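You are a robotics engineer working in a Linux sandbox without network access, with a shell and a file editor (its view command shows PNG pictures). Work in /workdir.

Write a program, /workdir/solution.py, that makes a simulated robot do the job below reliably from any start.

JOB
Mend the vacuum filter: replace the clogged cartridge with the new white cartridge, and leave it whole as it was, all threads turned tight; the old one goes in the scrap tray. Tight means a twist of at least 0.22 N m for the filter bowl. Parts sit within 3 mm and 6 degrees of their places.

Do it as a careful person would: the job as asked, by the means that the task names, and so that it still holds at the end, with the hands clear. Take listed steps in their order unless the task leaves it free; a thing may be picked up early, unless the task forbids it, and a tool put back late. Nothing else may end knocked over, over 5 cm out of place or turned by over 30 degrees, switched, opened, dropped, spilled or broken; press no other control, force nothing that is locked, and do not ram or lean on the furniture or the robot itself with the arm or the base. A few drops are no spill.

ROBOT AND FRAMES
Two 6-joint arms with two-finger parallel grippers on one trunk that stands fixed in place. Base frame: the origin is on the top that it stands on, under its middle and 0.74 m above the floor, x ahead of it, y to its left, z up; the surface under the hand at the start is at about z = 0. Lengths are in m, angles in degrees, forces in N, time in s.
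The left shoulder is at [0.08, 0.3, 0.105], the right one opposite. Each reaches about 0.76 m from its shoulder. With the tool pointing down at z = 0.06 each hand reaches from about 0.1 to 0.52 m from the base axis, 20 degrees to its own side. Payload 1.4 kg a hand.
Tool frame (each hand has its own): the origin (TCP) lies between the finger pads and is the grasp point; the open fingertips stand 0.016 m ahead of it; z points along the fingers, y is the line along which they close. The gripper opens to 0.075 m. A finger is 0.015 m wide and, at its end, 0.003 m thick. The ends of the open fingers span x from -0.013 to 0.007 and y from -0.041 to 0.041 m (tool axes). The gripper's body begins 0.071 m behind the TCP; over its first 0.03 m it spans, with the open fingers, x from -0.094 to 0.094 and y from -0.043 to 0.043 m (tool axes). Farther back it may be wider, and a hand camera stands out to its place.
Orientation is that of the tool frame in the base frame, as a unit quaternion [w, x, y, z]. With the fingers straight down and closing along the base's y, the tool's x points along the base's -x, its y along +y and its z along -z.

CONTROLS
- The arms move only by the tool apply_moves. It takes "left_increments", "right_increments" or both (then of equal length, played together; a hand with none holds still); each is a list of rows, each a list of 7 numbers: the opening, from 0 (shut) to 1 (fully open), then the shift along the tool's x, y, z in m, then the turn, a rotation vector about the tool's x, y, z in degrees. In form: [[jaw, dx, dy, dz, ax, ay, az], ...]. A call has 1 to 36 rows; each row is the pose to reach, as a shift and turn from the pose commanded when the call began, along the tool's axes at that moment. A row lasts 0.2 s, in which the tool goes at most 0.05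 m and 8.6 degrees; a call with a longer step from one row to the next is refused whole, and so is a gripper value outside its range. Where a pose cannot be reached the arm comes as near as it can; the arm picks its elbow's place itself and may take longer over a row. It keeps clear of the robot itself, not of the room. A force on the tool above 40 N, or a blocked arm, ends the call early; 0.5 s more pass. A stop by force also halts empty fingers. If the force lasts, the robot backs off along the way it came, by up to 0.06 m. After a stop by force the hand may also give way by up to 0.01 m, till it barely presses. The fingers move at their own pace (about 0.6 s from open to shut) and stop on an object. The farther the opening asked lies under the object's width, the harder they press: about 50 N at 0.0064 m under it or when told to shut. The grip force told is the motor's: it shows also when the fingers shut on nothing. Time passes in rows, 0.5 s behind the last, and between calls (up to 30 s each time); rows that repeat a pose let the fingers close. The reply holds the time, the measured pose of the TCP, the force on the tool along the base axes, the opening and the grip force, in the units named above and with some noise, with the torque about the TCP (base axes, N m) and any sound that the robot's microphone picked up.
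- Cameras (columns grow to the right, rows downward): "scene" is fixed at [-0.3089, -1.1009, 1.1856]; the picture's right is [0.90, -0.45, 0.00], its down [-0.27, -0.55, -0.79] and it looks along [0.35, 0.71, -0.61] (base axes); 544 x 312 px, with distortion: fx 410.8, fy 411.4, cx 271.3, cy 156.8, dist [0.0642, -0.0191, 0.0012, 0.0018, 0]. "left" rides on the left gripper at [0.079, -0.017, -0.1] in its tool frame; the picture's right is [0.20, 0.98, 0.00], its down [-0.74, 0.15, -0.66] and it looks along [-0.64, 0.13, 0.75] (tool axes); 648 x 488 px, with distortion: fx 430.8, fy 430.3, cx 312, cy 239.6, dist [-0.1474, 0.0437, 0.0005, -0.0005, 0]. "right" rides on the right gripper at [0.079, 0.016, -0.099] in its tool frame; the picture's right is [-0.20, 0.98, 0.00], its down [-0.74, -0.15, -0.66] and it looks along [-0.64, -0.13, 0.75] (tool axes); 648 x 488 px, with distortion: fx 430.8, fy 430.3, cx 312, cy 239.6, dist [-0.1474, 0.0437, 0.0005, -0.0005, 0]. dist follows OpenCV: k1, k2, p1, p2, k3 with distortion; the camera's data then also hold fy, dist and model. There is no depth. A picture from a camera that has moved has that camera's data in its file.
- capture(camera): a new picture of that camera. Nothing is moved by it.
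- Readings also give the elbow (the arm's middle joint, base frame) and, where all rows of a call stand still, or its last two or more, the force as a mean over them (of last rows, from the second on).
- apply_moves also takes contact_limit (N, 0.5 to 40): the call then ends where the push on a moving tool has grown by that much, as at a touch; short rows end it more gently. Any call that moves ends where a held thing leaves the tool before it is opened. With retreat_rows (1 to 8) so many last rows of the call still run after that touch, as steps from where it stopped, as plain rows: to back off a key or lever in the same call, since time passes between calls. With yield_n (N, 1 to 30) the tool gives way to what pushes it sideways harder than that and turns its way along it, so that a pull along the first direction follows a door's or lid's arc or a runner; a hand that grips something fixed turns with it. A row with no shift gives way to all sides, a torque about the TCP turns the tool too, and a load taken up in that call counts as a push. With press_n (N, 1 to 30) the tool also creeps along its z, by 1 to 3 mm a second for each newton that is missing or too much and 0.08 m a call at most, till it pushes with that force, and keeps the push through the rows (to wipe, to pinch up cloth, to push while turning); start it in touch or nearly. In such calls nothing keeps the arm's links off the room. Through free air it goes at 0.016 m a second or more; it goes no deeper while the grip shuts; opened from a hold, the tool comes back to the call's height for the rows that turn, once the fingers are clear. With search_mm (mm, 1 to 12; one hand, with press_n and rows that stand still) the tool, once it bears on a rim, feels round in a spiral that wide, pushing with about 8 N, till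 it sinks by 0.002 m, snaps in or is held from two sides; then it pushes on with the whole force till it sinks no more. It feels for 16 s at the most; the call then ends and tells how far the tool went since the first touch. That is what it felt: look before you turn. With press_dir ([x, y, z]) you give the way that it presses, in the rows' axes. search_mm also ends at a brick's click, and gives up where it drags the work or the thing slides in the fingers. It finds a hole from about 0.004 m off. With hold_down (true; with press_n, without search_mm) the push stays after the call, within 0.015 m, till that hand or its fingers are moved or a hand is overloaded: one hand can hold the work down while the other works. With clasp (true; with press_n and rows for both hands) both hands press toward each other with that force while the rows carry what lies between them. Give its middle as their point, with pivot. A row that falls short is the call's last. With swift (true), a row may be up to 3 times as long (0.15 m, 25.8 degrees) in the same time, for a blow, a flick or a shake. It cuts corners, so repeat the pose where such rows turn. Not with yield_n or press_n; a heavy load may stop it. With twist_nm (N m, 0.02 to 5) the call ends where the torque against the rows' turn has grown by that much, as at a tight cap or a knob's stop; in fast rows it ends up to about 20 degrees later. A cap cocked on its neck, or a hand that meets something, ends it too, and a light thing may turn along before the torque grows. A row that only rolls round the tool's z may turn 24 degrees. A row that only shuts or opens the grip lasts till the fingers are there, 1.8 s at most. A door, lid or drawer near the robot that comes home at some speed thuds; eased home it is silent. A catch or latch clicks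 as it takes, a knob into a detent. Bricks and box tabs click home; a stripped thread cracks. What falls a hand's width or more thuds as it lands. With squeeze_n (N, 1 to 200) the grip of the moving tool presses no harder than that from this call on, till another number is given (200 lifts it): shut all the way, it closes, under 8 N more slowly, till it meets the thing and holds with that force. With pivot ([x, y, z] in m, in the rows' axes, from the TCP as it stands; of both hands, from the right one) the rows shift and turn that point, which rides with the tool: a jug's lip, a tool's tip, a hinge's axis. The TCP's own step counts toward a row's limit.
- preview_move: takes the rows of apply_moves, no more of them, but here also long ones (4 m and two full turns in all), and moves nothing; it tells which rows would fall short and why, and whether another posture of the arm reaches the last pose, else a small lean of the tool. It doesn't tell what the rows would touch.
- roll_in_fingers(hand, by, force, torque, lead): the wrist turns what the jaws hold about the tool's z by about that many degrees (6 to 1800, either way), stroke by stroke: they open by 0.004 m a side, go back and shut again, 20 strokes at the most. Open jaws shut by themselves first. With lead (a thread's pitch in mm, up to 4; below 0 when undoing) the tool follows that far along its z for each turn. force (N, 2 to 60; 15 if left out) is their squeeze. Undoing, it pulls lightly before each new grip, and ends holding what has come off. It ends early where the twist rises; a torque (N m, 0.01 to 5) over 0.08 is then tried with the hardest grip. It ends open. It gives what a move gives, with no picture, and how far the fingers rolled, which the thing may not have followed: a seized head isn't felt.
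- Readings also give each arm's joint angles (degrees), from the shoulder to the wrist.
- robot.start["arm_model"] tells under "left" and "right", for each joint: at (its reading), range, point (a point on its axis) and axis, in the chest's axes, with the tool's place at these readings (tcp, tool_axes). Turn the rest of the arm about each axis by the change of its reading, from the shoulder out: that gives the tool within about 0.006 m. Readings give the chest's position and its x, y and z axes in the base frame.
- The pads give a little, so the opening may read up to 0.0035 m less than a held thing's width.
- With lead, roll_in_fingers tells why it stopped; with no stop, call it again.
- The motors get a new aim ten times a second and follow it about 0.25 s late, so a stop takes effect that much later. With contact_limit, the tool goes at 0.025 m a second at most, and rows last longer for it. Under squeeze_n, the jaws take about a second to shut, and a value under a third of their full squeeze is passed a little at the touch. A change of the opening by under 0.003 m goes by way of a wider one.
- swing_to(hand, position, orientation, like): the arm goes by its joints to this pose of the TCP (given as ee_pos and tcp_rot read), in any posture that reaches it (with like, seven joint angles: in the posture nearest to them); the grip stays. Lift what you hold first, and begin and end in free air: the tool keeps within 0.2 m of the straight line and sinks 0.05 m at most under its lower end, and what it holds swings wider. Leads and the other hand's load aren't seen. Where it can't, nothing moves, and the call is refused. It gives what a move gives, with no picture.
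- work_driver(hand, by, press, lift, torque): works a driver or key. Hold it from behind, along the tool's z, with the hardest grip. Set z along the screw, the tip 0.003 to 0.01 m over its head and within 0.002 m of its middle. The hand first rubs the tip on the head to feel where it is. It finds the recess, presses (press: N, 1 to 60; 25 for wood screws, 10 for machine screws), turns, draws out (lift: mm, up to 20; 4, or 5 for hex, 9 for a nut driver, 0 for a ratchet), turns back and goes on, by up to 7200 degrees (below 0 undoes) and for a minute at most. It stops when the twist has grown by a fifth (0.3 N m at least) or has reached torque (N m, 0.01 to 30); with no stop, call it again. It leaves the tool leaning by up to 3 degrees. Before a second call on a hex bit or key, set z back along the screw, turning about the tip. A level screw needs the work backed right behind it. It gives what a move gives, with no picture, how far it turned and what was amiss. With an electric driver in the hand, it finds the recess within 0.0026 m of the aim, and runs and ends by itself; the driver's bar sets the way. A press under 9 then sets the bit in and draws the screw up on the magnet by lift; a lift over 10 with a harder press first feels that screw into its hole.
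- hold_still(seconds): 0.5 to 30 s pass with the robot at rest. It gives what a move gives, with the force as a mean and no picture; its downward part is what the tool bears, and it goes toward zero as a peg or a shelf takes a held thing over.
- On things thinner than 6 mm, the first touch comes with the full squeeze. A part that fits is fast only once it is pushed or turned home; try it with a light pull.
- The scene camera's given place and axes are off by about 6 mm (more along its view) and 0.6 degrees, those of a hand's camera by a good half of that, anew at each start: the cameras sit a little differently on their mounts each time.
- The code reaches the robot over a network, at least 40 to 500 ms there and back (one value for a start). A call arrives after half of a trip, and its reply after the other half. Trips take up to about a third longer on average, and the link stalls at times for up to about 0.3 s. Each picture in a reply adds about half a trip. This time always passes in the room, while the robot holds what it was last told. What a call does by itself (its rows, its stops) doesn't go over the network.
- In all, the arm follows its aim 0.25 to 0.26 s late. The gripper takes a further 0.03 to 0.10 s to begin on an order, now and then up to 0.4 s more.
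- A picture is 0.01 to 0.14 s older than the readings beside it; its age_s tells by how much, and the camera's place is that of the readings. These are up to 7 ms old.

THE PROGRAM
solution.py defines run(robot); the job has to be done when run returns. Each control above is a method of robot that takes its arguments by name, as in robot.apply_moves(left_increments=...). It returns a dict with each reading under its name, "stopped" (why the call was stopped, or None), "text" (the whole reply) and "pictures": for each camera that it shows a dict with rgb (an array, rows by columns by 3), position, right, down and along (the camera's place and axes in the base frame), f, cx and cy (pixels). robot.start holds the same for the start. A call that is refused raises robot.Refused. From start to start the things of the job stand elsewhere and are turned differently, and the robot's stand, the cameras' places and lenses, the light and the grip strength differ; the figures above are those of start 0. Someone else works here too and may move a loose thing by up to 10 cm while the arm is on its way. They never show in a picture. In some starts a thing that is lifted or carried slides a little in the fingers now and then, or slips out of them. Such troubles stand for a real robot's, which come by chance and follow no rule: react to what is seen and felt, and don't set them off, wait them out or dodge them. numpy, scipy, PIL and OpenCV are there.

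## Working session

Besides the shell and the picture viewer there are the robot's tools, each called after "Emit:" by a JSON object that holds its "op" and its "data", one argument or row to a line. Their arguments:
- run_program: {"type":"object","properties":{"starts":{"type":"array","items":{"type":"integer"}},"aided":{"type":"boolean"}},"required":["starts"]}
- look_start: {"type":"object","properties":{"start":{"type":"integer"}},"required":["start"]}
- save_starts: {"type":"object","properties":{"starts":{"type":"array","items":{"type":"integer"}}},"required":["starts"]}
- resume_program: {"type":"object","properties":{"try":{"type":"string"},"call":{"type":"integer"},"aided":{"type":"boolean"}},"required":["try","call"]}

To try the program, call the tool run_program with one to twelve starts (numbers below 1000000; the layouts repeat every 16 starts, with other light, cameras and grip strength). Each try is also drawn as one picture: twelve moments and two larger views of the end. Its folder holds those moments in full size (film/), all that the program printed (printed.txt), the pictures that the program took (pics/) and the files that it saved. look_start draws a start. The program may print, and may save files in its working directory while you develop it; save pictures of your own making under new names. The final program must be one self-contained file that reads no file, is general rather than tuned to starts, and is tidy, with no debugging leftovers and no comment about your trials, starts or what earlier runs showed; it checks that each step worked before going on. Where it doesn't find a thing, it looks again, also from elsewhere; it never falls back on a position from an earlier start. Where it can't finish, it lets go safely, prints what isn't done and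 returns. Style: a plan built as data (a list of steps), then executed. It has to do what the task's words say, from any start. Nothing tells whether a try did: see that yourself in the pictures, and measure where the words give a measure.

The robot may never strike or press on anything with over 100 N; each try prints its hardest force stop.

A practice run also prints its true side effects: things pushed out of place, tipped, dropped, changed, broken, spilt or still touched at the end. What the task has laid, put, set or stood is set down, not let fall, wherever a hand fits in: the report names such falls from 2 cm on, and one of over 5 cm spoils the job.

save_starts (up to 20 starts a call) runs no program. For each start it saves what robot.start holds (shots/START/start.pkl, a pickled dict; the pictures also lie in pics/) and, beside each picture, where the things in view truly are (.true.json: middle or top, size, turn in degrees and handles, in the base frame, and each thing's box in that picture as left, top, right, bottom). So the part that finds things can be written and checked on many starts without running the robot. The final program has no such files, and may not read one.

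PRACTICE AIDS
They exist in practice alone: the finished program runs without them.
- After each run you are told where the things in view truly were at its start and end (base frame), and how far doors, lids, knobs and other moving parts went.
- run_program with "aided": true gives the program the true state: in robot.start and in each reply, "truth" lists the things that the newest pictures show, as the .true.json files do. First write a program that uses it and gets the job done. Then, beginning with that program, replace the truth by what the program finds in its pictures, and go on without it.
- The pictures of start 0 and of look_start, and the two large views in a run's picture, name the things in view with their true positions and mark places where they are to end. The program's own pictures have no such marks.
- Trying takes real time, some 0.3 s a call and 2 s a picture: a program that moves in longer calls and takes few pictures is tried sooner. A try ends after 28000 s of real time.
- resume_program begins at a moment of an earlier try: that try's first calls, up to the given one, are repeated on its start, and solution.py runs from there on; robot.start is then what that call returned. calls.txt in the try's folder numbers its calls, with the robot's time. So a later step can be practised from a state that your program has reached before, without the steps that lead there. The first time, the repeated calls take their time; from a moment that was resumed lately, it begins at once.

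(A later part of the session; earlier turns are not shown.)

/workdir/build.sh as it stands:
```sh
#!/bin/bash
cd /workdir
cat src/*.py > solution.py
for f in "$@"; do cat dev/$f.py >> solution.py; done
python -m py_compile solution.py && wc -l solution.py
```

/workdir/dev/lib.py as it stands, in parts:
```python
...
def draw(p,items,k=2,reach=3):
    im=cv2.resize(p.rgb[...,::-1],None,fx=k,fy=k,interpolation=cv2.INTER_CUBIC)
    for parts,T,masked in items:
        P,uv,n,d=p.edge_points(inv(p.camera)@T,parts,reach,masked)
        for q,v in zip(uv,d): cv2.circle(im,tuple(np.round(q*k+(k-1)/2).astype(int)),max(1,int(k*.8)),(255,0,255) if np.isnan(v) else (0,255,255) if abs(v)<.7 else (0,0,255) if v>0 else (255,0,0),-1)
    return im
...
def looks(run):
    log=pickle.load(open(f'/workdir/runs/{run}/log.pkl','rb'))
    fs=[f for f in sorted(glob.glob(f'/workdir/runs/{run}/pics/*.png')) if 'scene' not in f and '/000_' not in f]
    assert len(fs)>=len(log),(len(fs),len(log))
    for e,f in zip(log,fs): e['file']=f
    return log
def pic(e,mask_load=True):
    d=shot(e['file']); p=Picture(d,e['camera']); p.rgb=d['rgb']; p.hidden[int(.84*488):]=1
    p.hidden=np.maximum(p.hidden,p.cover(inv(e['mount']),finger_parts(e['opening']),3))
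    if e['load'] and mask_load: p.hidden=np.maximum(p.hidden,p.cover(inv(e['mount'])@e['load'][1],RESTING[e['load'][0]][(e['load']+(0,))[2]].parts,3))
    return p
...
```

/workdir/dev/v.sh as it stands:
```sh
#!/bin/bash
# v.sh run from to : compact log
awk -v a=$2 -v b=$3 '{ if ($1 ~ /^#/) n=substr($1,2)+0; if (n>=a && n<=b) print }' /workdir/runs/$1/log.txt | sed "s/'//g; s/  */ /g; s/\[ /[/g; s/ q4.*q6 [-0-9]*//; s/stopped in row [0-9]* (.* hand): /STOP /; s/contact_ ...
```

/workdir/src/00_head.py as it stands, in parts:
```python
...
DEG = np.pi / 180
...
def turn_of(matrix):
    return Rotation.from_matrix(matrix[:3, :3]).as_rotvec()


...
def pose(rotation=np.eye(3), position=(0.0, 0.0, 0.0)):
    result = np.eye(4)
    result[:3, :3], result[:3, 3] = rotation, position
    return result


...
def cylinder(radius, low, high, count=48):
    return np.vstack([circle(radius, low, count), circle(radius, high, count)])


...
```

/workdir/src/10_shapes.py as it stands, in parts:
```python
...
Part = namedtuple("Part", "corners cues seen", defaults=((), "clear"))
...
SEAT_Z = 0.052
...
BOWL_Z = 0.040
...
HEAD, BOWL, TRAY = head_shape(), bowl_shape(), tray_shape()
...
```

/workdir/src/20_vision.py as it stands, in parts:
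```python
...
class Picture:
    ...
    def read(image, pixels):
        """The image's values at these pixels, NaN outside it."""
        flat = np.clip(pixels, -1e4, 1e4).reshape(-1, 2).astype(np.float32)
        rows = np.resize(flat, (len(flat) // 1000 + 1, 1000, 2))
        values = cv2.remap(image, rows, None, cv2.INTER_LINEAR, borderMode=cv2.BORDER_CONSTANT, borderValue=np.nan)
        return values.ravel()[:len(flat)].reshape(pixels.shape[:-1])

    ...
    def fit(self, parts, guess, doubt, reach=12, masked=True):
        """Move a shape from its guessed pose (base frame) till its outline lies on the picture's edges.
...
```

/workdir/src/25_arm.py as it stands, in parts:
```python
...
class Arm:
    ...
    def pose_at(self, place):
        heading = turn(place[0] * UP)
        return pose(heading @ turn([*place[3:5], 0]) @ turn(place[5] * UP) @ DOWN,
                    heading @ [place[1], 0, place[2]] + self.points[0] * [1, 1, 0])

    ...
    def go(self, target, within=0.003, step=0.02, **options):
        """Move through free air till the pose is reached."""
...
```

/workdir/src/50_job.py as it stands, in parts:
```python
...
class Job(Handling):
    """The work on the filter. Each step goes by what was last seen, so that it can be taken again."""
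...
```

Emit:
{"op": "run_program", "data": {
  "starts": [44,45,46,47,48,49,50,51,53,55],
  "aided": true
}}

```text
start 44: the program ran to its end; ended at 463 s after 218 calls; force stops 0; side effects: none; picture: runs/014_start44/film.png
truly, at the start (base frame, m): white cartridge middle [0.198, 0.068, 0.024], turned 115.0 degrees; filter bowl middle [0.32, 0.2, 0.074], turned -90.0 degrees; clogged cartridge middle [0.32, 0.2, 0.076], turned -90.0 degrees; scrap tray top [0.28, 0.372, 0.004], turned -116.0 degrees; scrap tray middle [0.28, 0.372, 0.018], turned -116.0 degrees; leaflet middle [0.563, 0.173, 0.133], turned -87.0 degrees; red cap middle [0.31, 0.495, 0.008], turned -180.0 degrees; blue plug middle [0.37, 0.554, 0.008], turned -90.0 degrees; suction cup pack middle [0.18, -0.16, 0.018], turned -80.0 degrees; blue lead middle [0.254, 0.598, 0.003]
truly, at the end (base frame, m): white cartridge middle [0.32, 0.2, 0.076], turned 155.0 degrees; filter bowl middle [0.32, 0.2, 0.074], turned -128.0 degrees; clogged cartridge middle [0.277, 0.372, 0.028], turned -54.0 degrees; scrap tray top [0.28, 0.372, 0.004], turned -116.0 degrees; scrap tray middle [0.28, 0.372, 0.018], turned -116.0 degrees; suction cup pack middle [0.18, -0.16, 0.018], turned -80.0 degrees; leaflet middle [0.563, 0.173, 0.133], turned -87.0 degrees; red cap middle [0.31, 0.495, 0.008], turned -180.0 degrees; blue plug middle [0.37, 0.554, 0.008], turned -90.0 degrees; blue lead middle [0.254, 0.598, 0.003]
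['The filter is mended.']

start 45: the program ran to its end; ended at 395 s after 217 calls; force stops 0; side effects: none; picture: runs/014_start45/film.png
truly, at the start (base frame, m): white cartridge middle [0.259, 0.046, 0.024], turned 16.0 degrees; filter bowl middle [0.32, 0.2, 0.074], turned -90.0 degrees; clogged cartridge middle [0.32, 0.2, 0.076], turned -90.0 degrees; scrap tray middle [0.25, 0.366, 0.018], turned -68.0 degrees; leaflet middle [0.587, 0.164, 0.133], turned -83.0 degrees; suction cup pack middle [0.18, -0.16, 0.018], turned -80.0 degrees; blue plug middle [0.37, 0.554, 0.008], turned -90.0 degrees; blue lead middle [0.254, 0.598, 0.003]; blue plug middle [0.37, 0.642, 0.008], turned -90.0 degrees; black plug middle [0.37, 0.69, 0.008], turned -90.0 degrees
truly, at the end (base frame, m): white cartridge middle [0.32, 0.2, 0.076], turned 46.0 degrees; filter bowl middle [0.32, 0.2, 0.074], turned -135.0 degrees; clogged cartridge middle [0.248, 0.368, 0.028], turned -51.0 degrees; scrap tray middle [0.25, 0.366, 0.018], turned -68.0 degrees; suction cup pack middle [0.18, -0.16, 0.018], turned -80.0 degrees; leaflet middle [0.587, 0.164, 0.133], turned -83.0 degrees; red cap middle [0.31, 0.495, 0.008], turned -180.0 degrees; blue plug middle [0.37, 0.554, 0.008], turned -90.0 degrees; blue lead middle [0.254, 0.598, 0.003]
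['The filter is mended.']

start 46: the program ran to its end; ended at 124 s after 86 calls; force stops 0; side effects: none; picture: runs/014_start46/film.png
truly, at the start (base frame, m): white cartridge middle [0.247, 0.103, 0.024], turned 50.0 degrees; filter bowl middle [0.32, 0.2, 0.074], turned -90.0 degrees; clogged cartridge middle [0.32, 0.2, 0.076], turned -90.0 degrees; scrap tray top [0.259, 0.322, 0.004], turned -74.0 degrees; scrap tray middle [0.259, 0.322, 0.018], turned -74.0 degrees; leaflet middle [0.564, 0.167, 0.133], turned -103.0 degrees; red cap middle [0.31, 0.495, 0.008], turned -180.0 degrees; blue plug middle [0.37, 0.554, 0.008], turned -90.0 degrees; suction cup pack middle [0.18, -0.16, 0.018], turned -80.0 degrees; blue lead middle [0.254, 0.598, 0.003]; blue plug middle [0.37, 0.642, 0.008], turned -90.0 degrees; black plug middle [0.37, 0.69, 0.008], turned -90.0 degrees; label feeder middle [0.396, -0.735, 0.038], turned -90.0 degrees
truly, at the end (base frame, m): white cartridge middle [0.247, 0.103, 0.024], turned 50.0 degrees; filter bowl middle [0.32, 0.2, 0.074], turned -90.0 degrees; clogged cartridge middle [0.32, 0.2, 0.076], turned -90.0 degrees; scrap tray top [0.259, 0.322, 0.004], turned -74.0 degrees; scrap tray middle [0.259, 0.322, 0.018], turned -74.0 degrees; leaflet middle [0.564, 0.167, 0.133], turned -103.0 degrees; suction cup pack middle [0.18, -0.16, 0.018], turned -80.0 degrees; red cap middle [0.31, 0.495, 0.008], turned -180.0 degrees; blue plug middle [0.37, 0.554, 0.008], turned -90.0 degrees; blue lead middle [0.254, 0.598, 0.003]; label feeder middle [0.396, -0.735, 0.038], turned -90.0 degrees
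['unscrew the bowl and set it aside: the filter cannot be made out', 'unscrew the bowl and set it aside: the filter cannot be made out', 'unscrew the bowl and set it aside: the filter cannot be made out', 'unscrew the bowl and set it aside: the filter cannot be made out', 'unscrew the bowl and set it aside: the filter cannot be made out', 'Not done: unscrew the bowl and set it aside; put the clogged cartridge in the scrap tray; fit the white cartri']

start 47: the program ran to its end; ended at 403 s after 215 calls; force stops 0; side effects: none; picture: runs/014_start47/film.png
truly, at the start (base frame, m): filter bowl middle [0.27, 0.2, 0.074], turned -90.0 degrees; clogged cartridge middle [0.27, 0.2, 0.076], turned -90.0 degrees; scrap tray top [0.27, 0.371, 0.004], turned -82.0 degrees; scrap tray middle [0.27, 0.371, 0.018], turned -82.0 degrees; leaflet middle [0.486, 0.27, 0.133], turned -97.0 degrees; red cap middle [0.26, 0.495, 0.008], turned -180.0 degrees; blue plug middle [0.32, 0.554, 0.008], turned -90.0 degrees; suction cup pack middle [0.13, -0.16, 0.018], turned -80.0 degrees; blue lead middle [0.204, 0.598, 0.003]
truly, at the end (base frame, m): white cartridge middle [0.27, 0.2, 0.076], turned 84.0 degrees; filter bowl middle [0.27, 0.2, 0.074], turned 23.0 degrees; clogged cartridge middle [0.273, 0.369, 0.028], turned -47.0 degrees; scrap tray top [0.27, 0.371, 0.004], turned -82.0 degrees; scrap tray middle [0.27, 0.371, 0.018], turned -82.0 degrees; leaflet middle [0.486, 0.27, 0.133], turned -97.0 degrees; suction cup pack middle [0.13, -0.16, 0.018], turned -80.0 degrees; blue lead middle [0.204, 0.598, 0.003]
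['The filter is mended.']

start 48: the program ran to its end; ended at 431 s after 201 calls; force stops 0; side effects: none; picture: runs/014_start48/film.png
truly, at the start (base frame, m): white cartridge middle [0.2, 0.012, 0.024], turned -123.0 degrees; filter bowl middle [0.32, 0.1, 0.074], turned -90.0 degrees; clogged cartridge middle [0.32, 0.1, 0.076], turned -90.0 degrees; scrap tray top [0.263, 0.241, 0.004], turned -85.0 degrees; red cap middle [0.31, 0.395, 0.008], turned -180.0 degrees; scrap tray middle [0.263, 0.241, 0.018], turned -85.0 degrees; blue plug middle [0.37, 0.454, 0.008], turned -90.0 degrees; leaflet middle [0.58, 0.092, 0.133], turned -86.0 degrees; blue plug middle [0.37, 0.542, 0.008], turned -90.0 degrees; blue lead middle [0.254, 0.498, 0.003]; black plug middle [0.37, 0.59, 0.008], turned -90.0 degrees; black lead middle [0.254, 0.634, 0.003]; black plug middle [0.37, 0.678, 0.008], turned -90.0 degrees
truly, at the end (base frame, m): white cartridge middle [0.32, 0.1, 0.076], turned -98.0 degrees; filter bowl middle [0.32, 0.1, 0.074], turned -97.0 degrees; clogged cartridge middle [0.262, 0.242, 0.028], turned -69.0 degrees; scrap tray top [0.263, 0.241, 0.004], turned -85.0 degrees; scrap tray middle [0.263, 0.241, 0.018], turned -85.0 degrees; leaflet middle [0.58, 0.092, 0.133], turned -86.0 degrees; red cap middle [0.31, 0.395, 0.008], turned -180.0 degrees; blue plug middle [0.37, 0.454, 0.008], turned -90.0 degrees; blue lead middle [0.254, 0.498, 0.003]
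['The filter is mended.']

start 49: the program ran to its end; ended at 424 s after 207 calls; force stops 0; side effects: none; picture: runs/014_start49/film.png
truly, at the start (base frame, m): white cartridge middle [0.28, 0.079, 0.024], turned 154.0 degrees; filter bowl middle [0.32, 0.2, 0.074], turned -90.0 degrees; clogged cartridge middle [0.32, 0.2, 0.076], turned -90.0 degrees; scrap tray top [0.311, 0.401, 0.004], turned -74.0 degrees; scrap tray middle [0.311, 0.401, 0.018], turned -74.0 degrees; leaflet middle [0.567, 0.195, 0.133], turned -95.0 degrees; suction cup pack middle [0.18, -0.16, 0.018], turned -80.0 degrees; blue lead middle [0.254, 0.598, 0.003]; fitting pack middle [0.21, -0.675, 0.014], turned -95.0 degrees; label feeder middle [0.396, -0.735, 0.038], turned -90.0 degrees
truly, at the end (base frame, m): white cartridge middle [0.32, 0.2, 0.076], turned 179.0 degrees; filter bowl middle [0.32, 0.2, 0.074], turned -133.0 degrees; clogged cartridge middle [0.311, 0.4, 0.028], turned -46.0 degrees; scrap tray top [0.311, 0.401, 0.004], turned -74.0 degrees; scrap tray middle [0.311, 0.401, 0.018], turned -74.0 degrees; suction cup pack middle [0.18, -0.16, 0.018], turned -80.0 degrees; leaflet middle [0.567, 0.195, 0.133], turned -95.0 degrees; fitting pack middle [0.21, -0.675, 0.014], turned -95.0 degrees; label feeder middle [0.396, -0.735, 0.038], turned -90.0 degrees
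['The filter is mended.']

start 50: the program ran to its end; ended at 389 s after 211 calls; force stops 0; side effects: none; picture: runs/014_start50/film.png
truly, at the start (base frame, m): white cartridge middle [0.269, 0.031, 0.024], turned -62.0 degrees; filter bowl middle [0.27, 0.2, 0.074], turned -90.0 degrees; clogged cartridge middle [0.27, 0.2, 0.076], turned -90.0 degrees; scrap tray top [0.258, 0.361, 0.004], turned -96.0 degrees; scrap tray middle [0.258, 0.361, 0.018], turned -96.0 degrees; leaflet middle [0.452, 0.208, 0.133], turned -94.0 degrees; red cap middle [0.26, 0.495, 0.008], turned -180.0 degrees; blue plug middle [0.32, 0.554, 0.008], turned -90.0 degrees; suction cup pack middle [0.13, -0.16, 0.018], turned -80.0 degrees; blue lead middle [0.204, 0.598, 0.003]; blue plug middle [0.32, 0.642, 0.008], turned -90.0 degrees; black plug middle [0.32, 0.69, 0.008], turned -90.0 degrees
truly, at the end (base frame, m): white cartridge middle [0.27, 0.2, 0.076], turned -34.0 degrees; filter bowl middle [0.27, 0.2, 0.074], turned 168.0 degrees; clogged cartridge middle [0.262, 0.362, 0.028], turned -48.0 degrees; scrap tray top [0.258, 0.361, 0.004], turned -96.0 degrees; scrap tray middle [0.258, 0.361, 0.018], turned -96.0 degrees; leaflet middle [0.452, 0.208, 0.133], turned -94.0 degrees; red cap middle [0.26, 0.495, 0.008], turned -180.0 degrees; suction cup pack middle [0.13, -0.16, 0.018], turned -80.0 degrees; blue plug middle [0.32, 0.554, 0.008], turned -90.0 degrees; blue lead middle [0.204, 0.598, 0.003]
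['unscrew the bowl and set it aside: something is in the way under the bowl', 'The filter is mended.']

start 51: the program ran to its end; ended at 247 s after 132 calls; force stops 0; side effects: none; picture: runs/014_start51/film.png
truly, at the start (base frame, m): white cartridge middle [0.308, 0.053, 0.024], turned -168.0 degrees; filter bowl middle [0.32, 0.2, 0.074], turned -90.0 degrees; clogged cartridge middle [0.32, 0.2, 0.076], turned -90.0 degrees; leaflet middle [0.584, 0.296, 0.133], turned -94.0 degrees; scrap tray middle [0.26, 0.352, 0.018], turned -111.0 degrees; red cap middle [0.31, 0.495, 0.008], turned -180.0 degrees; suction cup pack middle [0.18, -0.16, 0.018], turned -80.0 degrees; blue plug middle [0.37, 0.554, 0.008], turned -90.0 degrees; blue lead middle [0.254, 0.598, 0.003]; blue plug middle [0.37, 0.642, 0.008], turned -90.0 degrees; black plug middle [0.37, 0.69, 0.008], turned -90.0 degrees; fitting pack middle [0.21, -0.675, 0.014], turned -95.0 degrees; label feeder middle [0.396, -0.735, 0.038], turned -90.0 degrees
truly, at the end (base frame, m): white cartridge middle [0.308, 0.053, 0.024], turned -168.0 degrees; filter bowl middle [0.144, -0.036, 0.034], turned 158.0 degrees; clogged cartridge middle [0.32, 0.2, 0.076], turned -90.0 degrees; scrap tray top [0.26, 0.352, 0.004], turned -111.0 degrees; suction cup pack middle [0.18, -0.16, 0.018], turned -80.0 degrees; scrap tray middle [0.26, 0.352, 0.018], turned -111.0 degrees; fitting pack middle [0.21, -0.675, 0.014], turned -95.0 degrees; label feeder middle [0.396, -0.735, 0.038], turned -90.0 degrees
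['unscrew the bowl and set it aside: something is in the way under the bowl', 'unscrew the bowl and set it aside: something is in the way under the bowl', 'unscrew the bowl and set it aside: something is in the way under the bowl', 'unscrew the bowl and set it aside: something is in the way under the bowl', 'letting go: something is in the way under the bowl', 'Not done: unscrew the bowl and set it aside; put the clogged cartridge in the scrap tray; fit the white cartri']

start 53: the program ran to its end; ended at 446 s after 345 calls; force stops 0; side effects: none; picture: runs/014_start53/film.png
truly, at the start (base frame, m): white cartridge middle [0.219, 0.221, 0.024], turned 0.0 degrees; filter bowl middle [0.32, 0.15, 0.074], turned -90.0 degrees; clogged cartridge middle [0.32, 0.15, 0.076], turned -90.0 degrees; scrap tray top [0.309, 0.321, 0.004], turned -88.0 degrees; scrap tray middle [0.309, 0.321, 0.018], turned -88.0 degrees; red cap middle [0.31, 0.445, 0.008], turned -180.0 degrees; blue plug middle [0.37, 0.504, 0.008], turned -90.0 degrees; leaflet middle [0.581, 0.137, 0.133], turned -94.0 degrees; suction cup pack middle [0.18, -0.21, 0.018], turned -80.0 degrees; blue lead middle [0.254, 0.548, 0.003]; black lead middle [0.254, 0.684, 0.003]
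truly, at the end (base frame, m): white cartridge middle [0.177, 0.284, 0.024], turned 4.0 degrees; filter bowl middle [0.169, 0.035, 0.034], turned -177.0 degrees; clogged cartridge middle [0.308, 0.322, 0.028], turned -51.0 degrees; scrap tray top [0.309, 0.321, 0.004], turned -88.0 degrees; scrap tray middle [0.309, 0.321, 0.018], turned -88.0 degrees; suction cup pack middle [0.18, -0.21, 0.018], turned -80.0 degrees; red cap middle [0.31, 0.445, 0.008], turned -180.0 degrees; blue lead middle [0.254, 0.548, 0.003]; blue plug middle [0.37, 0.504, 0.008], turned -90.0 degrees; blue plug middle [0.37, 0.592, 0.008], turned -90.0 degrees; leaflet middle [0.581, 0.137, 0.133], turned -94.0 degrees; black lead middle [0.254, 0.684, 0.003]
['fit the white cartridge: the fingers do not get round the white cartridge', 'fit the white cartridge: the fingers do not get round the white cartridge', 'fit the white cartridge: the fingers do not get round the white cartridge', 'fit the white cartridge: the fingers do not get round the white cartridge', 'fit the white cartridge: the fingers do not get round the white cartridge', 'Not done: fit the white cartridge; set the bowl on its thread; screw the bowl tight']

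start 55: the program ran to its end; ended at 450 s after 213 calls; force stops 0; side effects: none; picture: runs/014_start55/film.png
truly, at the start (base frame, m): white cartridge middle [0.131, -0.069, 0.024], turned 1.0 degrees; filter bowl middle [0.32, 0.1, 0.074], turned -90.0 degrees; clogged cartridge middle [0.32, 0.1, 0.076], turned -90.0 degrees; scrap tray top [0.258, 0.231, 0.004], turned -116.0 degrees; red cap middle [0.31, 0.395, 0.008], turned -180.0 degrees; scrap tray middle [0.258, 0.231, 0.018], turned -116.0 degrees; blue plug middle [0.37, 0.454, 0.008], turned -90.0 degrees; suction cup pack middle [0.18, -0.26, 0.018], turned -80.0 degrees; leaflet middle [0.601, 0.132, 0.133], turned -93.0 degrees; blue plug middle [0.37, 0.542, 0.008], turned -90.0 degrees; blue lead middle [0.254, 0.498, 0.003]; black plug middle [0.37, 0.59, 0.008], turned -90.0 degrees; black lead middle [0.254, 0.634, 0.003]; black plug middle [0.37, 0.678, 0.008], turned -90.0 degrees
truly, at the end (base frame, m): white cartridge middle [0.32, 0.1, 0.076], turned 40.0 degrees; filter bowl middle [0.32, 0.1, 0.074], turned -136.0 degrees; clogged cartridge middle [0.258, 0.232, 0.028], turned -72.0 degrees; scrap tray top [0.258, 0.231, 0.004], turned -116.0 degrees; scrap tray middle [0.258, 0.231, 0.018], turned -116.0 degrees; suction cup pack middle [0.18, -0.26, 0.018], turned -80.0 degrees; red cap middle [0.31, 0.395, 0.008], turned -180.0 degrees; leaflet middle [0.601, 0.132, 0.133], turned -93.0 degrees; blue plug middle [0.37, 0.454, 0.008], turned -90.0 degrees; blue lead middle [0.254, 0.498, 0.003]
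['The filter is mended.']
```

```bash
cd /workdir; W=150 dev/v.sh 014_start46 0 24
```

```text
 STEP find the filter
 #1 l t1 4r j1.00 [-0.4 -0.2 -48.4] [-0.2 -1.5 0 ] p [408.8 297.2 154.2] F [-3.4, 1.0, -4.2] Tz 0.02 w75.2 
 #2 l t2 1r j1.00 [8.8 0.9 -1.4] [-0.2 2 -0.2] p [406.8 298.1 153.2] F [-7.0, 0.2, -5.1] Tz 0.02 w75.2 
 #3 l t3 1r j1.00 [6.8 0 -2.2] [-0.2 1.6 0.1] p [403.8 298 152.9] F [3.2, -0.5, -0.6] Tz -0.01 w75.2 
 #4 l t6 13r j1.00 [156.3 -115.7 -10.4] [0.7 3.2 32.6] p [236.3 179.6 164.8] F [3.8, -2.6, 1.9] Tz 0.02 w75.2 
 #5 l t7 1r j1.00 [-9.3 7.9 9.2] [-1.2 -2.5 0.2] p [244.2 182.4 156.2] F [2.6, -1.7, 2.3] Tz 0.02 w75.2 
 #6 look l tool [243.7 182.8 156.3] (w, ([247, 103, 24], 50.0, 0)) (b, ([320, 200, 74], -90.0, 0)) (c, ([320, 200, 76], -90.0, 0))
 found white h0 [257.6 79.3 8.3] [-4.1 -3.1 0 ] 0.97 65
 found scrap h0 [253.9 300.4 -5.5] [-3.2 -0.1 20.7] 0.91 92
 found filter h0 [323.3 181.1 5.8] [-4.1 -3 3.7] 0.93 259
 #7 l t10 4r j1.00 [-30.7 37.3 0.8] [-0.1 -0.7 -8.4] p [291.7 197.4 154.7] F [-3.7, 1.1, -2.5] Tz -0.01 w75.2 
 #8 look l tool [291.6 197.8 154.8] (w, ([247, 103, 24], 50.0, 0)) (b, ([320, 200, 74], -90.0, 0)) (c, ([320, 200, 76], -90.0, 0))
 level -> [318 191.6 0 ] yaw 3.5 slant [1.8 4.8] lift -1.4 roll -0 last fit 0.98 245
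 match_on_filter (bowl, 0.64 110 z39.8)
 #9 l t11 1r j1.00 [14 5.2 -1.7] [1.4 -4.6 -1.7] p [279.5 209.1 156.8] F [1.2, -2.1, 0.1] Tz 0.07 w75.2 
 #10 look l tool [279.4 209.3 155.4] (w, ([247, 103, 24], 50.0, 0)) (b, ([320, 200, 74], -90.0, 0)) (c, ([320, 200, 76], -90.0, 0))
 level -> [320 191.9 0 ] yaw 3.6 slant [1.9 5.2] lift -2.8 roll 0 last fit 0.99 220
 match_on_filter (bowl, 0.71 132 z40.0)
 STEP unscrew the bowl and set it aside
 #11 l t13 1r j0.96 [0 0 0.] [0 0 -0.] p [279.4 209.8 156.6] F [2.3, -0.9, 1.0] Tz 0.01 w72.1 
 #12 l t14 4r j0.96 [-44.3 -1.1 2.3] [0.4 -0.7 0.3] p [321.3 191.6 158 ] F [-3.6, 1.4, -3.4] Tz -0.04 w72.1 
 #13 l t15 1r j0.96 [3.1 0.4 18 ] [-0.1 0.4 -0.3] p [320.3 191.8 138.5] F [5.4, -1.1, 2.5] Tz -0.05 w72.1 
 #14 look l tool [320 192.2 135.7] (w, ([247, 103, 24], 50.0, 0)) (b, ([320, 200, 74], -90.0, 0)) (c, ([320, 200, 76], -90.0, 0))
 level -> [318.8 190.1 0 ] yaw 3.4 slant [1.8 5.3] lift -2.3 roll 0 last fit 0.99 243
 #15 l t20 16r j0.96 [5.3 -0.5 57 ] [-0.1 -0.3 0.6] {cl: 12} p [318.4 189.5 83.2] F [0.3, 0.6, 2.5] Tz 0.02 w72.1 
 #16 look l tool [318 189.9 80.9] (w, ([247, 103, 24], 50.0, 0)) (b, ([320, 200, 74], -90.0, 0)) (c, ([320, 200, 76], -90.0, 0))
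 level -> [318.4 189.4 0 ] yaw 3.4 slant [1.8 5.3] lift -2.3 roll 0 last fit 0.97 258
 #17 l t22 9r j0.96 [-0.4 -0.2 2 ] [-0.1 -0.2 -54.6] p [319.5 188.2 80.1] F [-3.7, 1.3, -2.0] Tz -0.05 w72.1 
 #18 look l tool [320 188.5 77.9] (w, ([247, 103, 24], 50.0, 0)) (b, ([320, 200, 74], -90.0, 0)) (c, ([320, 200, 76], -90.0, 0))
 level -> [321.7 192.1 0 ] yaw 3.5 slant [1.3 5.3] lift -4.9 roll 55 last fit 0.99 231
 #19 l t26 16r j0.96 [-3.5 1.8 -3.8] [-0.4 -0.1 104 ] p [320.5 191.4 83.5] F [-0.4, -0.5, -0.5] Tz 0.06 w72.1 
 #20 look l tool [319.7 192.2 78.6] (w, ([247, 103, 24], 50.0, 0)) (b, ([320, 200, 74], -90.0, 0)) (c, ([320, 200, 76], -90.0, 0))
unscrew the bowl and set it aside: the filter cannot be made out
 #21 l t29 5r j0.96 [-6 4 -76.1] [-0.1 0.1 0 ] p [319.3 192.4 159.8] F [-1.2, 1.0, -2.7] Tz -0.07 w72.1 
 #22 l t31 9r j0.96 [25.9 -28 -3.7] [-0.1 0.1 -50.1] p [285.3 208.6 161.1] F [1.0, -1.2, 0.7] Tz -0.06 w72.1 
 #23 look l tool [285.6 209.2 156.3] (w, ([247, 103, 24], 50.0, 0)) (b, ([320, 200, 74], -90.0, 0)) (c, ([320, 200, 76], -90.0, 0))
 level -> [319.9 192.3 0 ] yaw 3.7 slant [1.6 5.2] lift -3.1 roll -0 last fit 0.98 234
 match_on_filter (bowl, 0.70 128 z40.0)
 #24 l t32 1r j0.96 [0 0 0.] [0 0 0.] p [285.5 208.6 161.1] F [-0.1, -0.2, -1.0] Tz 0.0 w72.1 
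```

```bash
cd /workdir && n=$(grep -n "best_roll" runs/014_start51/log.txt | head -1 | cut -d: -f1); sed -n "$((n-5)),$((n+26))p" runs/014_start51/log.txt | sed 's/  */ /g' | cut -c1-200
```

```text
 #57 l t130 2r j0.00 [ 0.1 0.2 -5. ] [ 0. -0. 0.] p [318.6 202.5 83.4] F [-3.9, 0.1, -2.6] Tz 0.03 w52.1 q4 68 q6 71 
 #58 l t134 17r j0.00 [ 1.5 1.1 -63.9] [ 0. -0.3 0. ] {'contact_limit': 15} p [320. 202.6 147.1] F [-1.8, -0.4, -1.9] Tz 0.01 w52.1 q4 83 q6 71 
 #59 l t139 19r j0.00 [178.1 56.3 -2.1] [ -1.7 -0.4 120.8] p [179.8 77. 154.1] F [0.7, -1.7, 0.7] Tz -0.01 w52.1 q4 85 q6 0 
 load bowl [ 0.7 0.3 45. ] [-0.5 0.8 -0. ] fit 0.96 320 foot [178.6 77. 109.3]
 #60 look l tool [178.8 76. 154.3] ('w', ([308, 53, 24], -168.0, 0)) ('b', ([175, 68, 140], 180.0, 2)) ('c', ([320, 200, 76], -90.0, 0))
 best_roll [150. 10. 0.] cost 0.08 roll 0
 #61 l t141 5r j0.00 [-44.1 -56.9 -1.9] [-0.4 -1.3 11.5] p [152. 10.8 154.9] F [-0.7, 3.6, -2.5] Tz 0.03 w52.1 q4 86 q6 -1 
 #62 l t143 5r j0.00 [-0.3 -0.8 60.8] [ 0.4 0.6 -0. ] p [150.1 11.4 95.2] F [-0.5, 0.1, 0.2] Tz -0.01 w52.1 q4 73 q6 -1 
 load bowl [ 0.7 0.3 44.9] [-0.5 0.8 -0. ] fit 0.96 320 foot [148.6 11.5 51.2]
 #63 look l tool [148.7 11.1 96.1] ('w', ([308, 53, 24], -168.0, 0)) ('b', ([144, 3, 80], 168.0, 1)) ('c', ([320, 200, 76], -90.0, 0))
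 #64 l t145 5r j0.00 [-2.7 1.8 37.1] [ 0.1 -0.4 -0.2] p [151.3 10.6 57.8] F [0.5, -1.4, 1.3] Tz 0.04 w52.1 q4 64 q6 -1 
 #65 l t147 7r j0.00 [ 0.2 -0.6 20.8] [ 0.1 0.4 -0. ] {'contact_limit': 9} p [150.3 11.8 49.8] F [-0.9, 1.7, -1.2] Tz -0.02 w52.0 q4 63 q6 -1 stopped in row 6 (left hand): the force on the tool change
 #66 l t148 5r j0.00 [-1.1 -0.2 12.7] [ 0. 0.3 -0. ] {'contact_limit': 9} p [150. 11.8 49.7] F [-0.5, 2.1, 0.0] Tz -0.02 w52.0 q4 63 q6 -1 stopped in row 3 (left hand): the force on the tool changed b
 #67 l t149 5r j0.00 [-1.3 0.1 12.6] [ 0.1 -0.2 -0.2] {'contact_limit': 9} p [150.3 12.2 49.6] F [-1.9, 3.9, -0.7] Tz -0.03 w52.0 q4 63 q6 -1 stopped in row 3 (left hand): the force on the tool change
unscrew the bowl and set it aside: something is in the way under the bowl
 #68 l t152 7r j0.00 [ 3.5 -2.6 -104.5] [-0.6 -0.7 0. ] p [150. 10.5 153.1] F [-1.3, 5.5, -3.7] Tz -0.01 w51.6 q4 85 q6 -0 
 #69 l t153 5r j0.00 [55.4 49.5 -1.2] [ 0.2 1.4 -11.3] p [180.6 78.1 153.7] F [1.1, -3.5, 1.0] Tz 0.01 w51.6 q4 84 q6 -0 
 load bowl [ 2.1 -0.1 44.7] [ 0.1 0.1 -0. ] fit 0.96 323 foot [178.5 79.3 109.6]
 #70 look l tool [179.7 77.3 154.3] ('w', ([308, 53, 24], -168.0, 0)) ('b', ([174, 71, 140], 175.0, 1)) ('c', ([320, 200, 76], -90.0, 0))
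 best_roll [150. -10. 0.] cost 0.08 roll 0
 #71 l t156 6r j0.00 [-64.3 -68.1 -2.6] [-0.3 -2.1 12.4] p [153.3 -10.5 155.1] F [-0.8, 4.2, -3.4] Tz 0.02 w51.6 q4 87 q6 -1 
 #72 l t158 5r j0.00 [ 0.4 -1.9 61.2] [0. 2.3 0. ] p [149.8 -11.2 93. ] F [-0.3, 2.3, -1.5] Tz 0.0 w51.0 q4 75 q6 -0 
 load bowl [ 3. -0.1 44.7] [ 0. 0.4 -0. ] fit 0.93 316 foot [148. -8.7 48.9]
 #73 look l tool [148.8 -11.7 93.6] ('w', ([308, 53, 24], -168.0, 0)) ('b', ([143, -17, 77], 161.0, 2)) ('c', ([320, 200, 76], -90.0, 0))
 #74 l t160 5r j0.00 [-2.9 2.1 34.8] [ 0.1 -0.5 -0.2] p [151.8 -11.2 58.2] F [1.0, -2.7, 0.7] Tz 0.07 w51.0 q4 67 q6 -0 
 #75 l t162 7r j0.00 [-0.9 -0.7 21.3] [0.1 0.2 0.3] {'contact_limit': 9} p [151.3 -11.5 50.7] F [-2.2, 4.1, 0.7] Tz 0.01 w51.0 q4 65 q6 -0 stopped in row 6 (left hand): the force on the tool changed b
 #76 l t164 5r j0.00 [-0.5 -0.3 13.8] [0.1 0.2 0.2] {'contact_limit': 9} p [151.8 -11.8 50.3] F [-1.3, 1.1, 1.6] Tz 0.03 w51.0 q4 65 q6 -0 stopped in row 3 (left hand): the force on the tool changed b
 #77 l t165 5r j0.00 [-0. -0.6 13.5] [-0.2 0.1 0.2] {'contact_limit': 9} p [150.8 -12. 50.3] F [1.3, -1.4, 1.1] Tz -0.02 w51.0 q4 65 q6 -0 stopped in row 3 (left hand): the force on the tool changed b
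unscrew the bowl and set it aside: something is in the way under the bowl
 #78 l t167 7r j0.00 [ 3.2 -1.9 -103.8] [-0.2 -1.5 0. ] p [150.9 -14.4 153.1] F [1.3, -5.4, 1.7] Tz 0.07 w51.0 q4 88 q6 -0 
 #79 l t169 7r j0.00 [80.6 54.4 -1. ] [ 0.2 1.4 -12.4] p [181.5 80.1 155. ] F [1.4, -5.9, 1.4] Tz 0.07 w51.0 q4 84 q6 -1 
 load bowl [ 2.9 -0.1 44.7] [ 0. 0.3 -0. ] fit 0.97 327 foot [179.1 81.9 110.7]
```

```bash
cd /workdir && cat > dev/t14.py <<'E'
exec(open('dev/lib.py').read())
L=looks('014_start46'); ims=[]
scr=[Part(cylinder(BOWL.radius, SEAT_Z, BOWL_Z + BOWL.height))]
for i,e in enumerate(L):
    if e['n'] in (18,20):
        G=L[i-1]['found']; 
        try: p=pic(e)
        except Trouble as t: print(t); continue
        m=p.fit(HEAD.parts+scr,G,[0.004, 0.004, 0.003, 1.2 * DEG, 1.2 * DEG, 2 * DEG],14); print(m.share,m.count,m.pose[:3,3]*1000)
        ims+= [draw(p,[(HEAD.parts+scr,G,True)],1),draw(p,[(HEAD.parts+scr,m.pose,True)],1)]
cv2.imwrite('dev/o.png',np.vstack([np.hstack(ims[:2]),np.hstack(ims[2:])]))
E
python dev/t14.py
```

```text
0.9871794871794872 231 [321.9 192.8   2.7]
0.32941176470588235 56 [321.  188.3  -0.6]
```

View /workdir/dev/o.png

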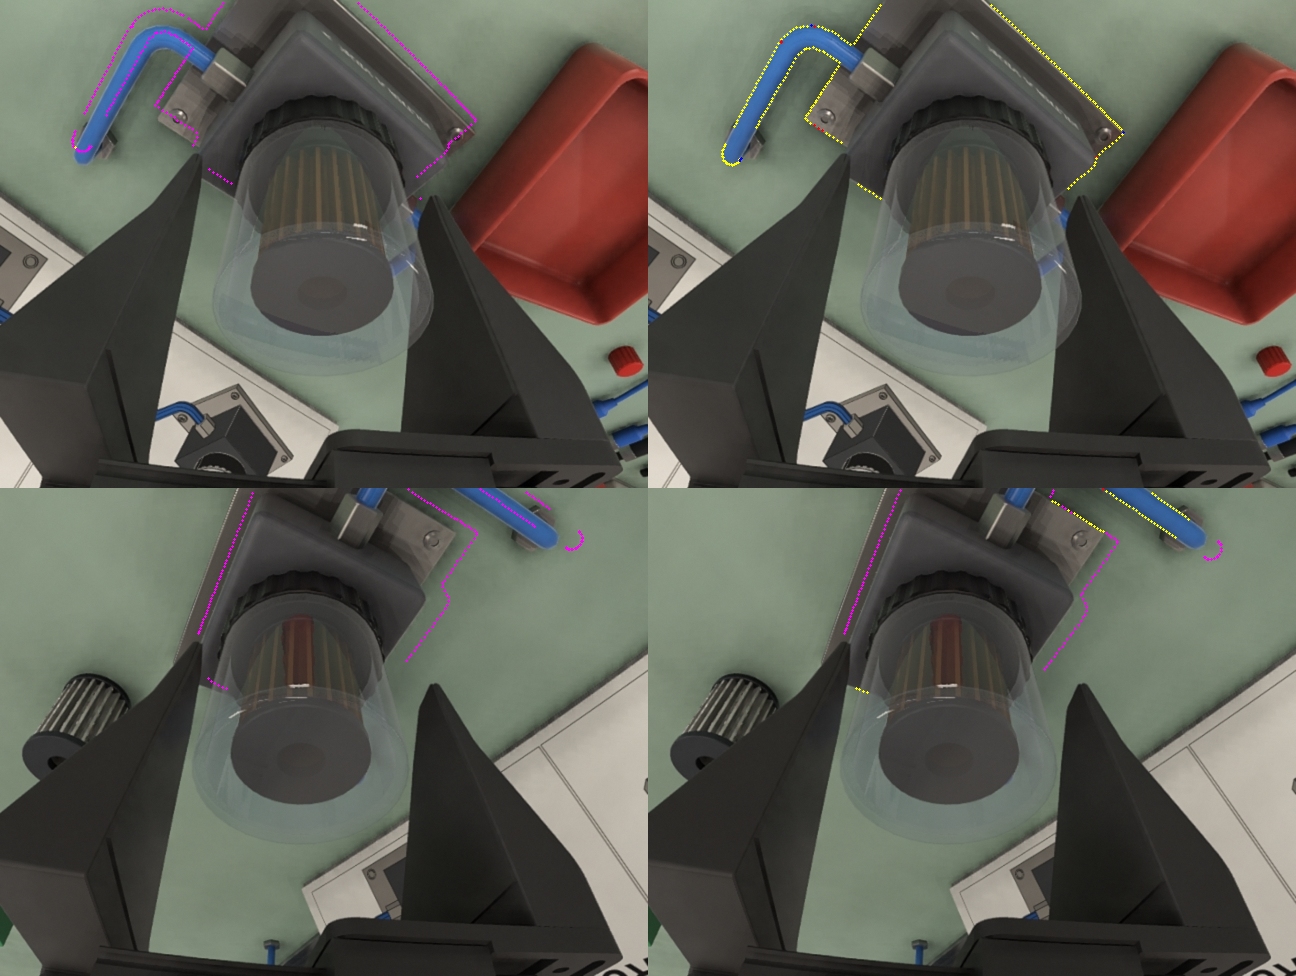

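```bash
cd /workdir && n=$(grep -n "STEP fit the white" runs/014_start53/log.txt | head -1 | cut -d: -f1); sed -n "$((n)),$((n+62))p" runs/014_start53/log.txt | sed "s/  */ /g; s/'//g; s/(b, .*//" | cut -c1-190
```

```text
 STEP fit the white cartridge
 #124 l t228 9r j0.72 [ 41.2 -140.5 -3.7] [ 4.5 0.3 38.9] p [245.9 177.6 158.4] F [-2.1, 0.9, -1.0] Tz 0.03 w54.1 q4 77 q6 1 
 #125 look l tool [246.1 181.6 155.3] (w, ([219, 221, 24], 0.0, 0)) 
 #126 l t231 10r j0.72 [ -52.6 -139. 8.8] [ 2.8 0.5 27.1] p [217. 32.3 157.9] F [-0.9, 3.1, -2.6] Tz -0.03 w54.1 q4 78 q6 0 
 #127 look l tool [218.5 35.6 154.9] (w, ([219, 221, 24], 0.0, 0)) 
 #128 l t237 22r j0.72 [245.8 165.9 -30.6] [ -8.2 -0.2 -70. ] p [235.3 330. 159.8] F [2.0, 0.2, 1.1] Tz -0.04 w54.1 q4 80 q6 1 
 #129 look l tool [233.5 333.4 156.7] (w, ([219, 221, 24], 0.0, 0)) 
 #130 l t242 20r j0.72 [ -62. -275.2 9.8] [ 5.9 0.3 48.2] p [353. 66.6 156.3] F [-6.0, 4.0, -4.0] Tz 0.06 w54.1 q4 82 q6 1 
 #131 look l tool [353.3 70.4 153.4] (w, ([219, 221, 24], 0.0, 0)) 
 #132 l t246 14r j0.72 [211.1 -58.7 -32.1] [ 2.7 1.7 20.4] p [143.1 154.1 164.5] F [1.8, -2.1, 2.3] Tz 0.02 w54.1 q4 82 q6 1 
 #133 look l tool [144.8 157.7 161.4] (w, ([219, 221, 24], 0.0, 0)) 
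 found white h0 [205.7 200.7 -0.7] [-0.4 0.1 0. ] 0.92 95
 best_grasp left lean 0 cost 0.01 roll 0
 #134 l t248 1r j0.72 [ 0. -0. 0.] [-0. -0. 0.] p [143.2 154.3 164.5] F [0.7, -0.8, 1.2] Tz 0.05 w54.1 q4 82 q6 1 
 #135 l t249 5r j0.72 [ 3.7 75. 5.1] [ -2.9 -1.7 -23.4] p [204.5 197.8 157.9] F [1.1, -0.4, 0.6] Tz -0.02 w54.1 q4 80 q6 -0 
 #136 l t251 5r j0.72 [ 7.4 -0.1 74.6] [-0. -0.4 -0.8] p [206.3 195.7 83.8] F [-0.5, -0.8, 2.0] Tz 0.0 w54.1 q4 62 q6 1 
 #137 look l tool [206.6 199.8 80.6] (w, ([177, 284, 24], 4.0, 0)) 
fit the white cartridge: the white cartridge is no longer where it was
 #138 l t253 5r j0.72 [ -9. -0.8 -73.8] [-0.1 0.2 -0. ] p [206.8 196.4 157.2] F [-1.5, 0.6, -2.4] Tz -0.01 w54.1 q4 79 q6 1 
 #139 l t255 6r j0.72 [-83.5 9. 9.4] [-0.4 0.3 -1.8] p [281.1 156.1 157.9] F [-2.1, 2.1, -0.8] Tz -0.03 w54.1 q4 77 q6 0 
 #140 look l tool [281.4 160. 154.7] (w, ([177, 284, 24], 4.0, 0)) 
 level -> [316. 140.5 0. ] yaw 0.5 slant [0.6 6.6] lift -2.1 roll 0 last fit 0.99 228
 match_on_filter (bowl, None)
 match_on_filter (clogg, None)
 match_on_filter (white, None)
 #141 l t257 8r j0.72 [124.9 -3.6 -13.5] [ 0.4 -0.1 1.8] p [172.8 219.2 157. ] F [1.4, -0.8, 1.7] Tz 0.02 w54.1 q4 83 q6 1 
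 #142 look l tool [173.1 223.6 155.2] (w, ([177, 284, 24], 4.0, 0)) 
 found white h0 [172.8 272.9 1. ] [-0.2 -0.2 0. ] 0.91 89
 best_grasp left lean 0 cost 0.00 roll 0
 #143 l t259 1r j0.72 [-0. 0. 0.] [-0. -0. 0.] p [172.8 219.2 157. ] F [1.4, -1.4, 0.2] Tz 0.02 w54.1 q4 83 q6 1 
 #144 l t260 4r j0.72 [26.9 41.8 -3.3] [ -1.8 -0.5 -20.1] p [172.8 269.4 158. ] F [2.2, 0.9, 2.1] Tz -0.02 w54.1 q4 85 q6 0 
 #145 l t262 5r j0.72 [ 8.5 0.8 75.4] [-0. 0.4 -0.4] p [172.8 269.7 97.7] F [2.4, -1.1, 0.8] Tz 0.06 w54.1 q4 72 q6 0 
 #146 l t262 1r j0.72 [ 0.9 -0.2 15.6] [-0.3 -0.1 0.1] p [172.8 269.6 97.7] F [1.1, -0.7, 1.1] Tz 0.05 w54.1 q4 72 q6 0 
 #147 l t263 1r j0.72 [ 1. -0.1 15.6] [-0.3 -0.1 -0. ] p [172.8 269.6 97.7] F [1.5, -0.6, 0.7] Tz 0.0 w54.1 q4 72 q6 0 
 #148 l t264 1r j0.72 [ 1. -0.1 15.6] [-0.3 -0.1 -0. ] p [172.8 269.6 97.7] F [1.4, -1.2, 1.0] Tz 0.01 w54.1 q4 72 q6 0 
 #149 look l tool [172. 273.6 95.2] (w, ([177, 284, 24], 4.0, 0)) 
 found white h0 [175.9 282.9 1.1] [ 0.3 0. -13.5] 0.95 121
 level -> [175.9 282.4 0. ] yaw -13.5 slant [0.3 6.6] lift -3.1 roll -0 last fit 0.00 0
 #150 l t265 2r j0.72 [ 1.3 10. 26. ] [-1.2 -0. 0.1] p [172.7 269.6 97.7] F [0.9, 0.2, 0.3] Tz 0.01 w54.1 q4 72 q6 0 
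 #151 l t266 2r j0.72 [ 1.3 10.1 26.5] [-1.1 -0.1 0. ] p [172.7 269.6 97.6] F [0.4, -0.2, 1.1] Tz 0.0 w54.1 q4 72 q6 0 
 #152 l t267 2r j0.72 [ 1.3 10.1 26.4] [-1.1 -0.1 0. ] p [172.7 269.6 97.6] F [-0.5, 0.3, -0.3] Tz 0.02 w54.1 q4 72 q6 0 
 #153 l t268 2r j0.72 [ 1.3 10.1 26.4] [-1.1 -0.1 0. ] p [172.7 269.6 97.6] F [0.6, -0.3, 0.3] Tz 0.01 w54.1 q4 72 q6 0 
 #154 l t269 18r j0.72 [ 5.5 10.8 64.1] [-1.1 -0.1 0. ] {contact_limit: 12} p [172.7 269.6 97.6] F [0.3, -0.3, 0.3] Tz 0.02 w54.1 q4 72 q6 0 
 #155 look l tool [172. 273.7 94.1] (w, ([177, 284, 24], 4.0, 0)) 
 level -> [176. 282.5 -0. ] yaw -13.5 slant [0.3 6.6] lift -3.1 roll -0 last fit 0.95 122
 #156 l t270 2r j0.72 [ 1.2 10. 26. ] [-1.2 -0.1 0.1] p [172.7 269.6 97.6] F [0.8, -0.7, 0.7] Tz 0.01 w54.1 q4 72 q6 0 
 #157 l t271 2r j0.72 [ 1.2 10.2 26.4] [-1.1 -0.1 0. ] p [172.7 269.6 97.6] F [-0.3, -0.3, 0.0] Tz -0.01 w54.1 q4 72 q6 0 
 #158 l t272 2r j0.72 [ 1.2 10.2 26.4] [-1.1 -0.1 0. ] p [172.7 269.6 97.6] F [1.5, 0.1, 0.7] Tz -0.03 w54.1 q4 72 q6 0 
 #159 l t273 2r j0.72 [ 1.2 10.2 26.4] [-1.1 -0.1 0. ] p [172.7 269.6 97.6] F [1.6, 0.1, 0.9] Tz -0.03 w54.1 q4 72 q6 0 
 #160 l t274 18r j0.72 [ 5.5 10.9 64.1] [-1.1 -0.1 0. ] {contact_limit: 12} p [172.7 269.6 97.6] F [0.3, 0.2, 0.2] Tz -0.01 w54.1 q4 72 q6 0 
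 #161 look l tool [171.9 273.7 94. ] (w, ([177, 284, 24], 4.0, 0)) 
 level -> [175.9 282.5 0. ] yaw -13.5 slant [0.3 6.6] lift -3.0 roll -0 last fit 0.95 122
 #162 l t275 2r j0.72 [ 1.1 10. 26. ] [-1.2 -0.1 0.1] p [172.6 269.6 97.5] F [-0.1, 0.8, 0.6] Tz 0.01 w54.1 q4 72 q6 0 
 #163 l t276 2r j0.72 [ 1.2 10.2 26.3] [-1.1 -0.1 0. ] p [172.6 269.6 97.5] F [0.8, 0.8, 0.3] Tz -0.03 w54.1 q4 72 q6 0 
 #164 l t277 2r j0.72 [ 1.2 10.2 26.3] [-1.1 -0.1 0. ] p [172.6 269.6 97.5] F [1.6, -0.4, 0.2] Tz 0.01 w54.1 q4 72 q6 0 
 #165 l t278 2r j0.72 [ 1.2 10.2 26.3] [-1.1 -0.1 0. ] p [172.6 269.6 97.5] F [1.0, 0.5, 0.8] Tz 0.0 w54.1 q4 72 q6 0 
 #166 l t279 18r j0.72 [ 5.5 10.9 64.1] [-1.1 -0.1 0. ] {contact_limit: 12} p [172.6 269.6 97.5] F [0.4, -0.4, 0.4] Tz 0.03 w54.1 q4 72 q6 0 
 #167 look l tool [171.9 273.7 94.1] (w, ([177, 284, 24], 4.0, 0)) 
 level -> [175.9 282.4 0. ] yaw -13.5 slant [0.3 6.6] lift -3.0 roll -0 last fit 0.94 121
 #168 l t280 2r j0.72 [ 1.1 9.9 26. ] [-1.2 -0.1 0.1] p [172.6 269.6 97.5] F [-0.1, -0.1, 0.4] Tz 0.01 w54.1 q4 72 q6 0 
 #169 l t281 2r j0.72 [ 1.2 10.1 26.3] [-1.1 -0.1 0. ] p [172.6 269.6 97.5] F [0.8, -0.3, -0.1] Tz -0.02 w54.1 q4 72 q6 0 
 #170 l t282 2r j0.72 [ 1.2 10.1 26.3] [-1.1 -0.1 0. ] p [172.6 269.6 97.5] F [0.2, -0.4, 0.4] Tz 0.02 w54.1 q4 72 q6 0 
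 #171 l t282 2r j0.72 [ 1.2 10.1 26.3] [-1.1 -0.1 0. ] p [172.6 269.6 97.5] F [0.1, -0.9, 0.3] Tz -0.02 w54.1 q4 72 q6 0 
```

```bash
cd /workdir && grep -n "#146 \|#154 " runs/014_start53/log.txt | cut -c150-; sed -n 145,148p runs/014_start53/calls.txt | cut -c1-300; cat > dev/probe.py <<'E'

def run(robot):
    job=Job(robot); arm=job.arm; out=[]
    def prev(T,show=False):
        rel=inv(arm.measured)@T
        r=robot.preview_move(left_increments=[[0.72,*rel[:3,3].tolist(),*(turn_of(rel)/DEG).tolist()]])
        if show: print({k:v for k,v in r.items() if k!='text'}.keys(), r['text'][:600])
        return r['text']
    prev(arm.pose_at([0,.3,.03,0,0,0]),True)
    prev(arm.pose_at([0,.09,.03,0,0,0]),True)
    prev(arm.pose_at([0,.09,.03,0,0,90*DEG]),True)
    prev(arm.pose_at([0,.6,.03,0,0,0]),True)
    arm.go(arm.pose_at([0,.16,.15,0,0,0]))
    prev(arm.pose_at([0,.09,.03,0,0,0]),True)
    prev(arm.pose_at([0,.13,.03,0,0,0]),True)
E
./build.sh probe
```

```text
 
145 261.6 s apply_moves
146 262.5 s apply_moves
147 263.4 s apply_moves
148 264.2 s apply_moves
1181 solution.py
```

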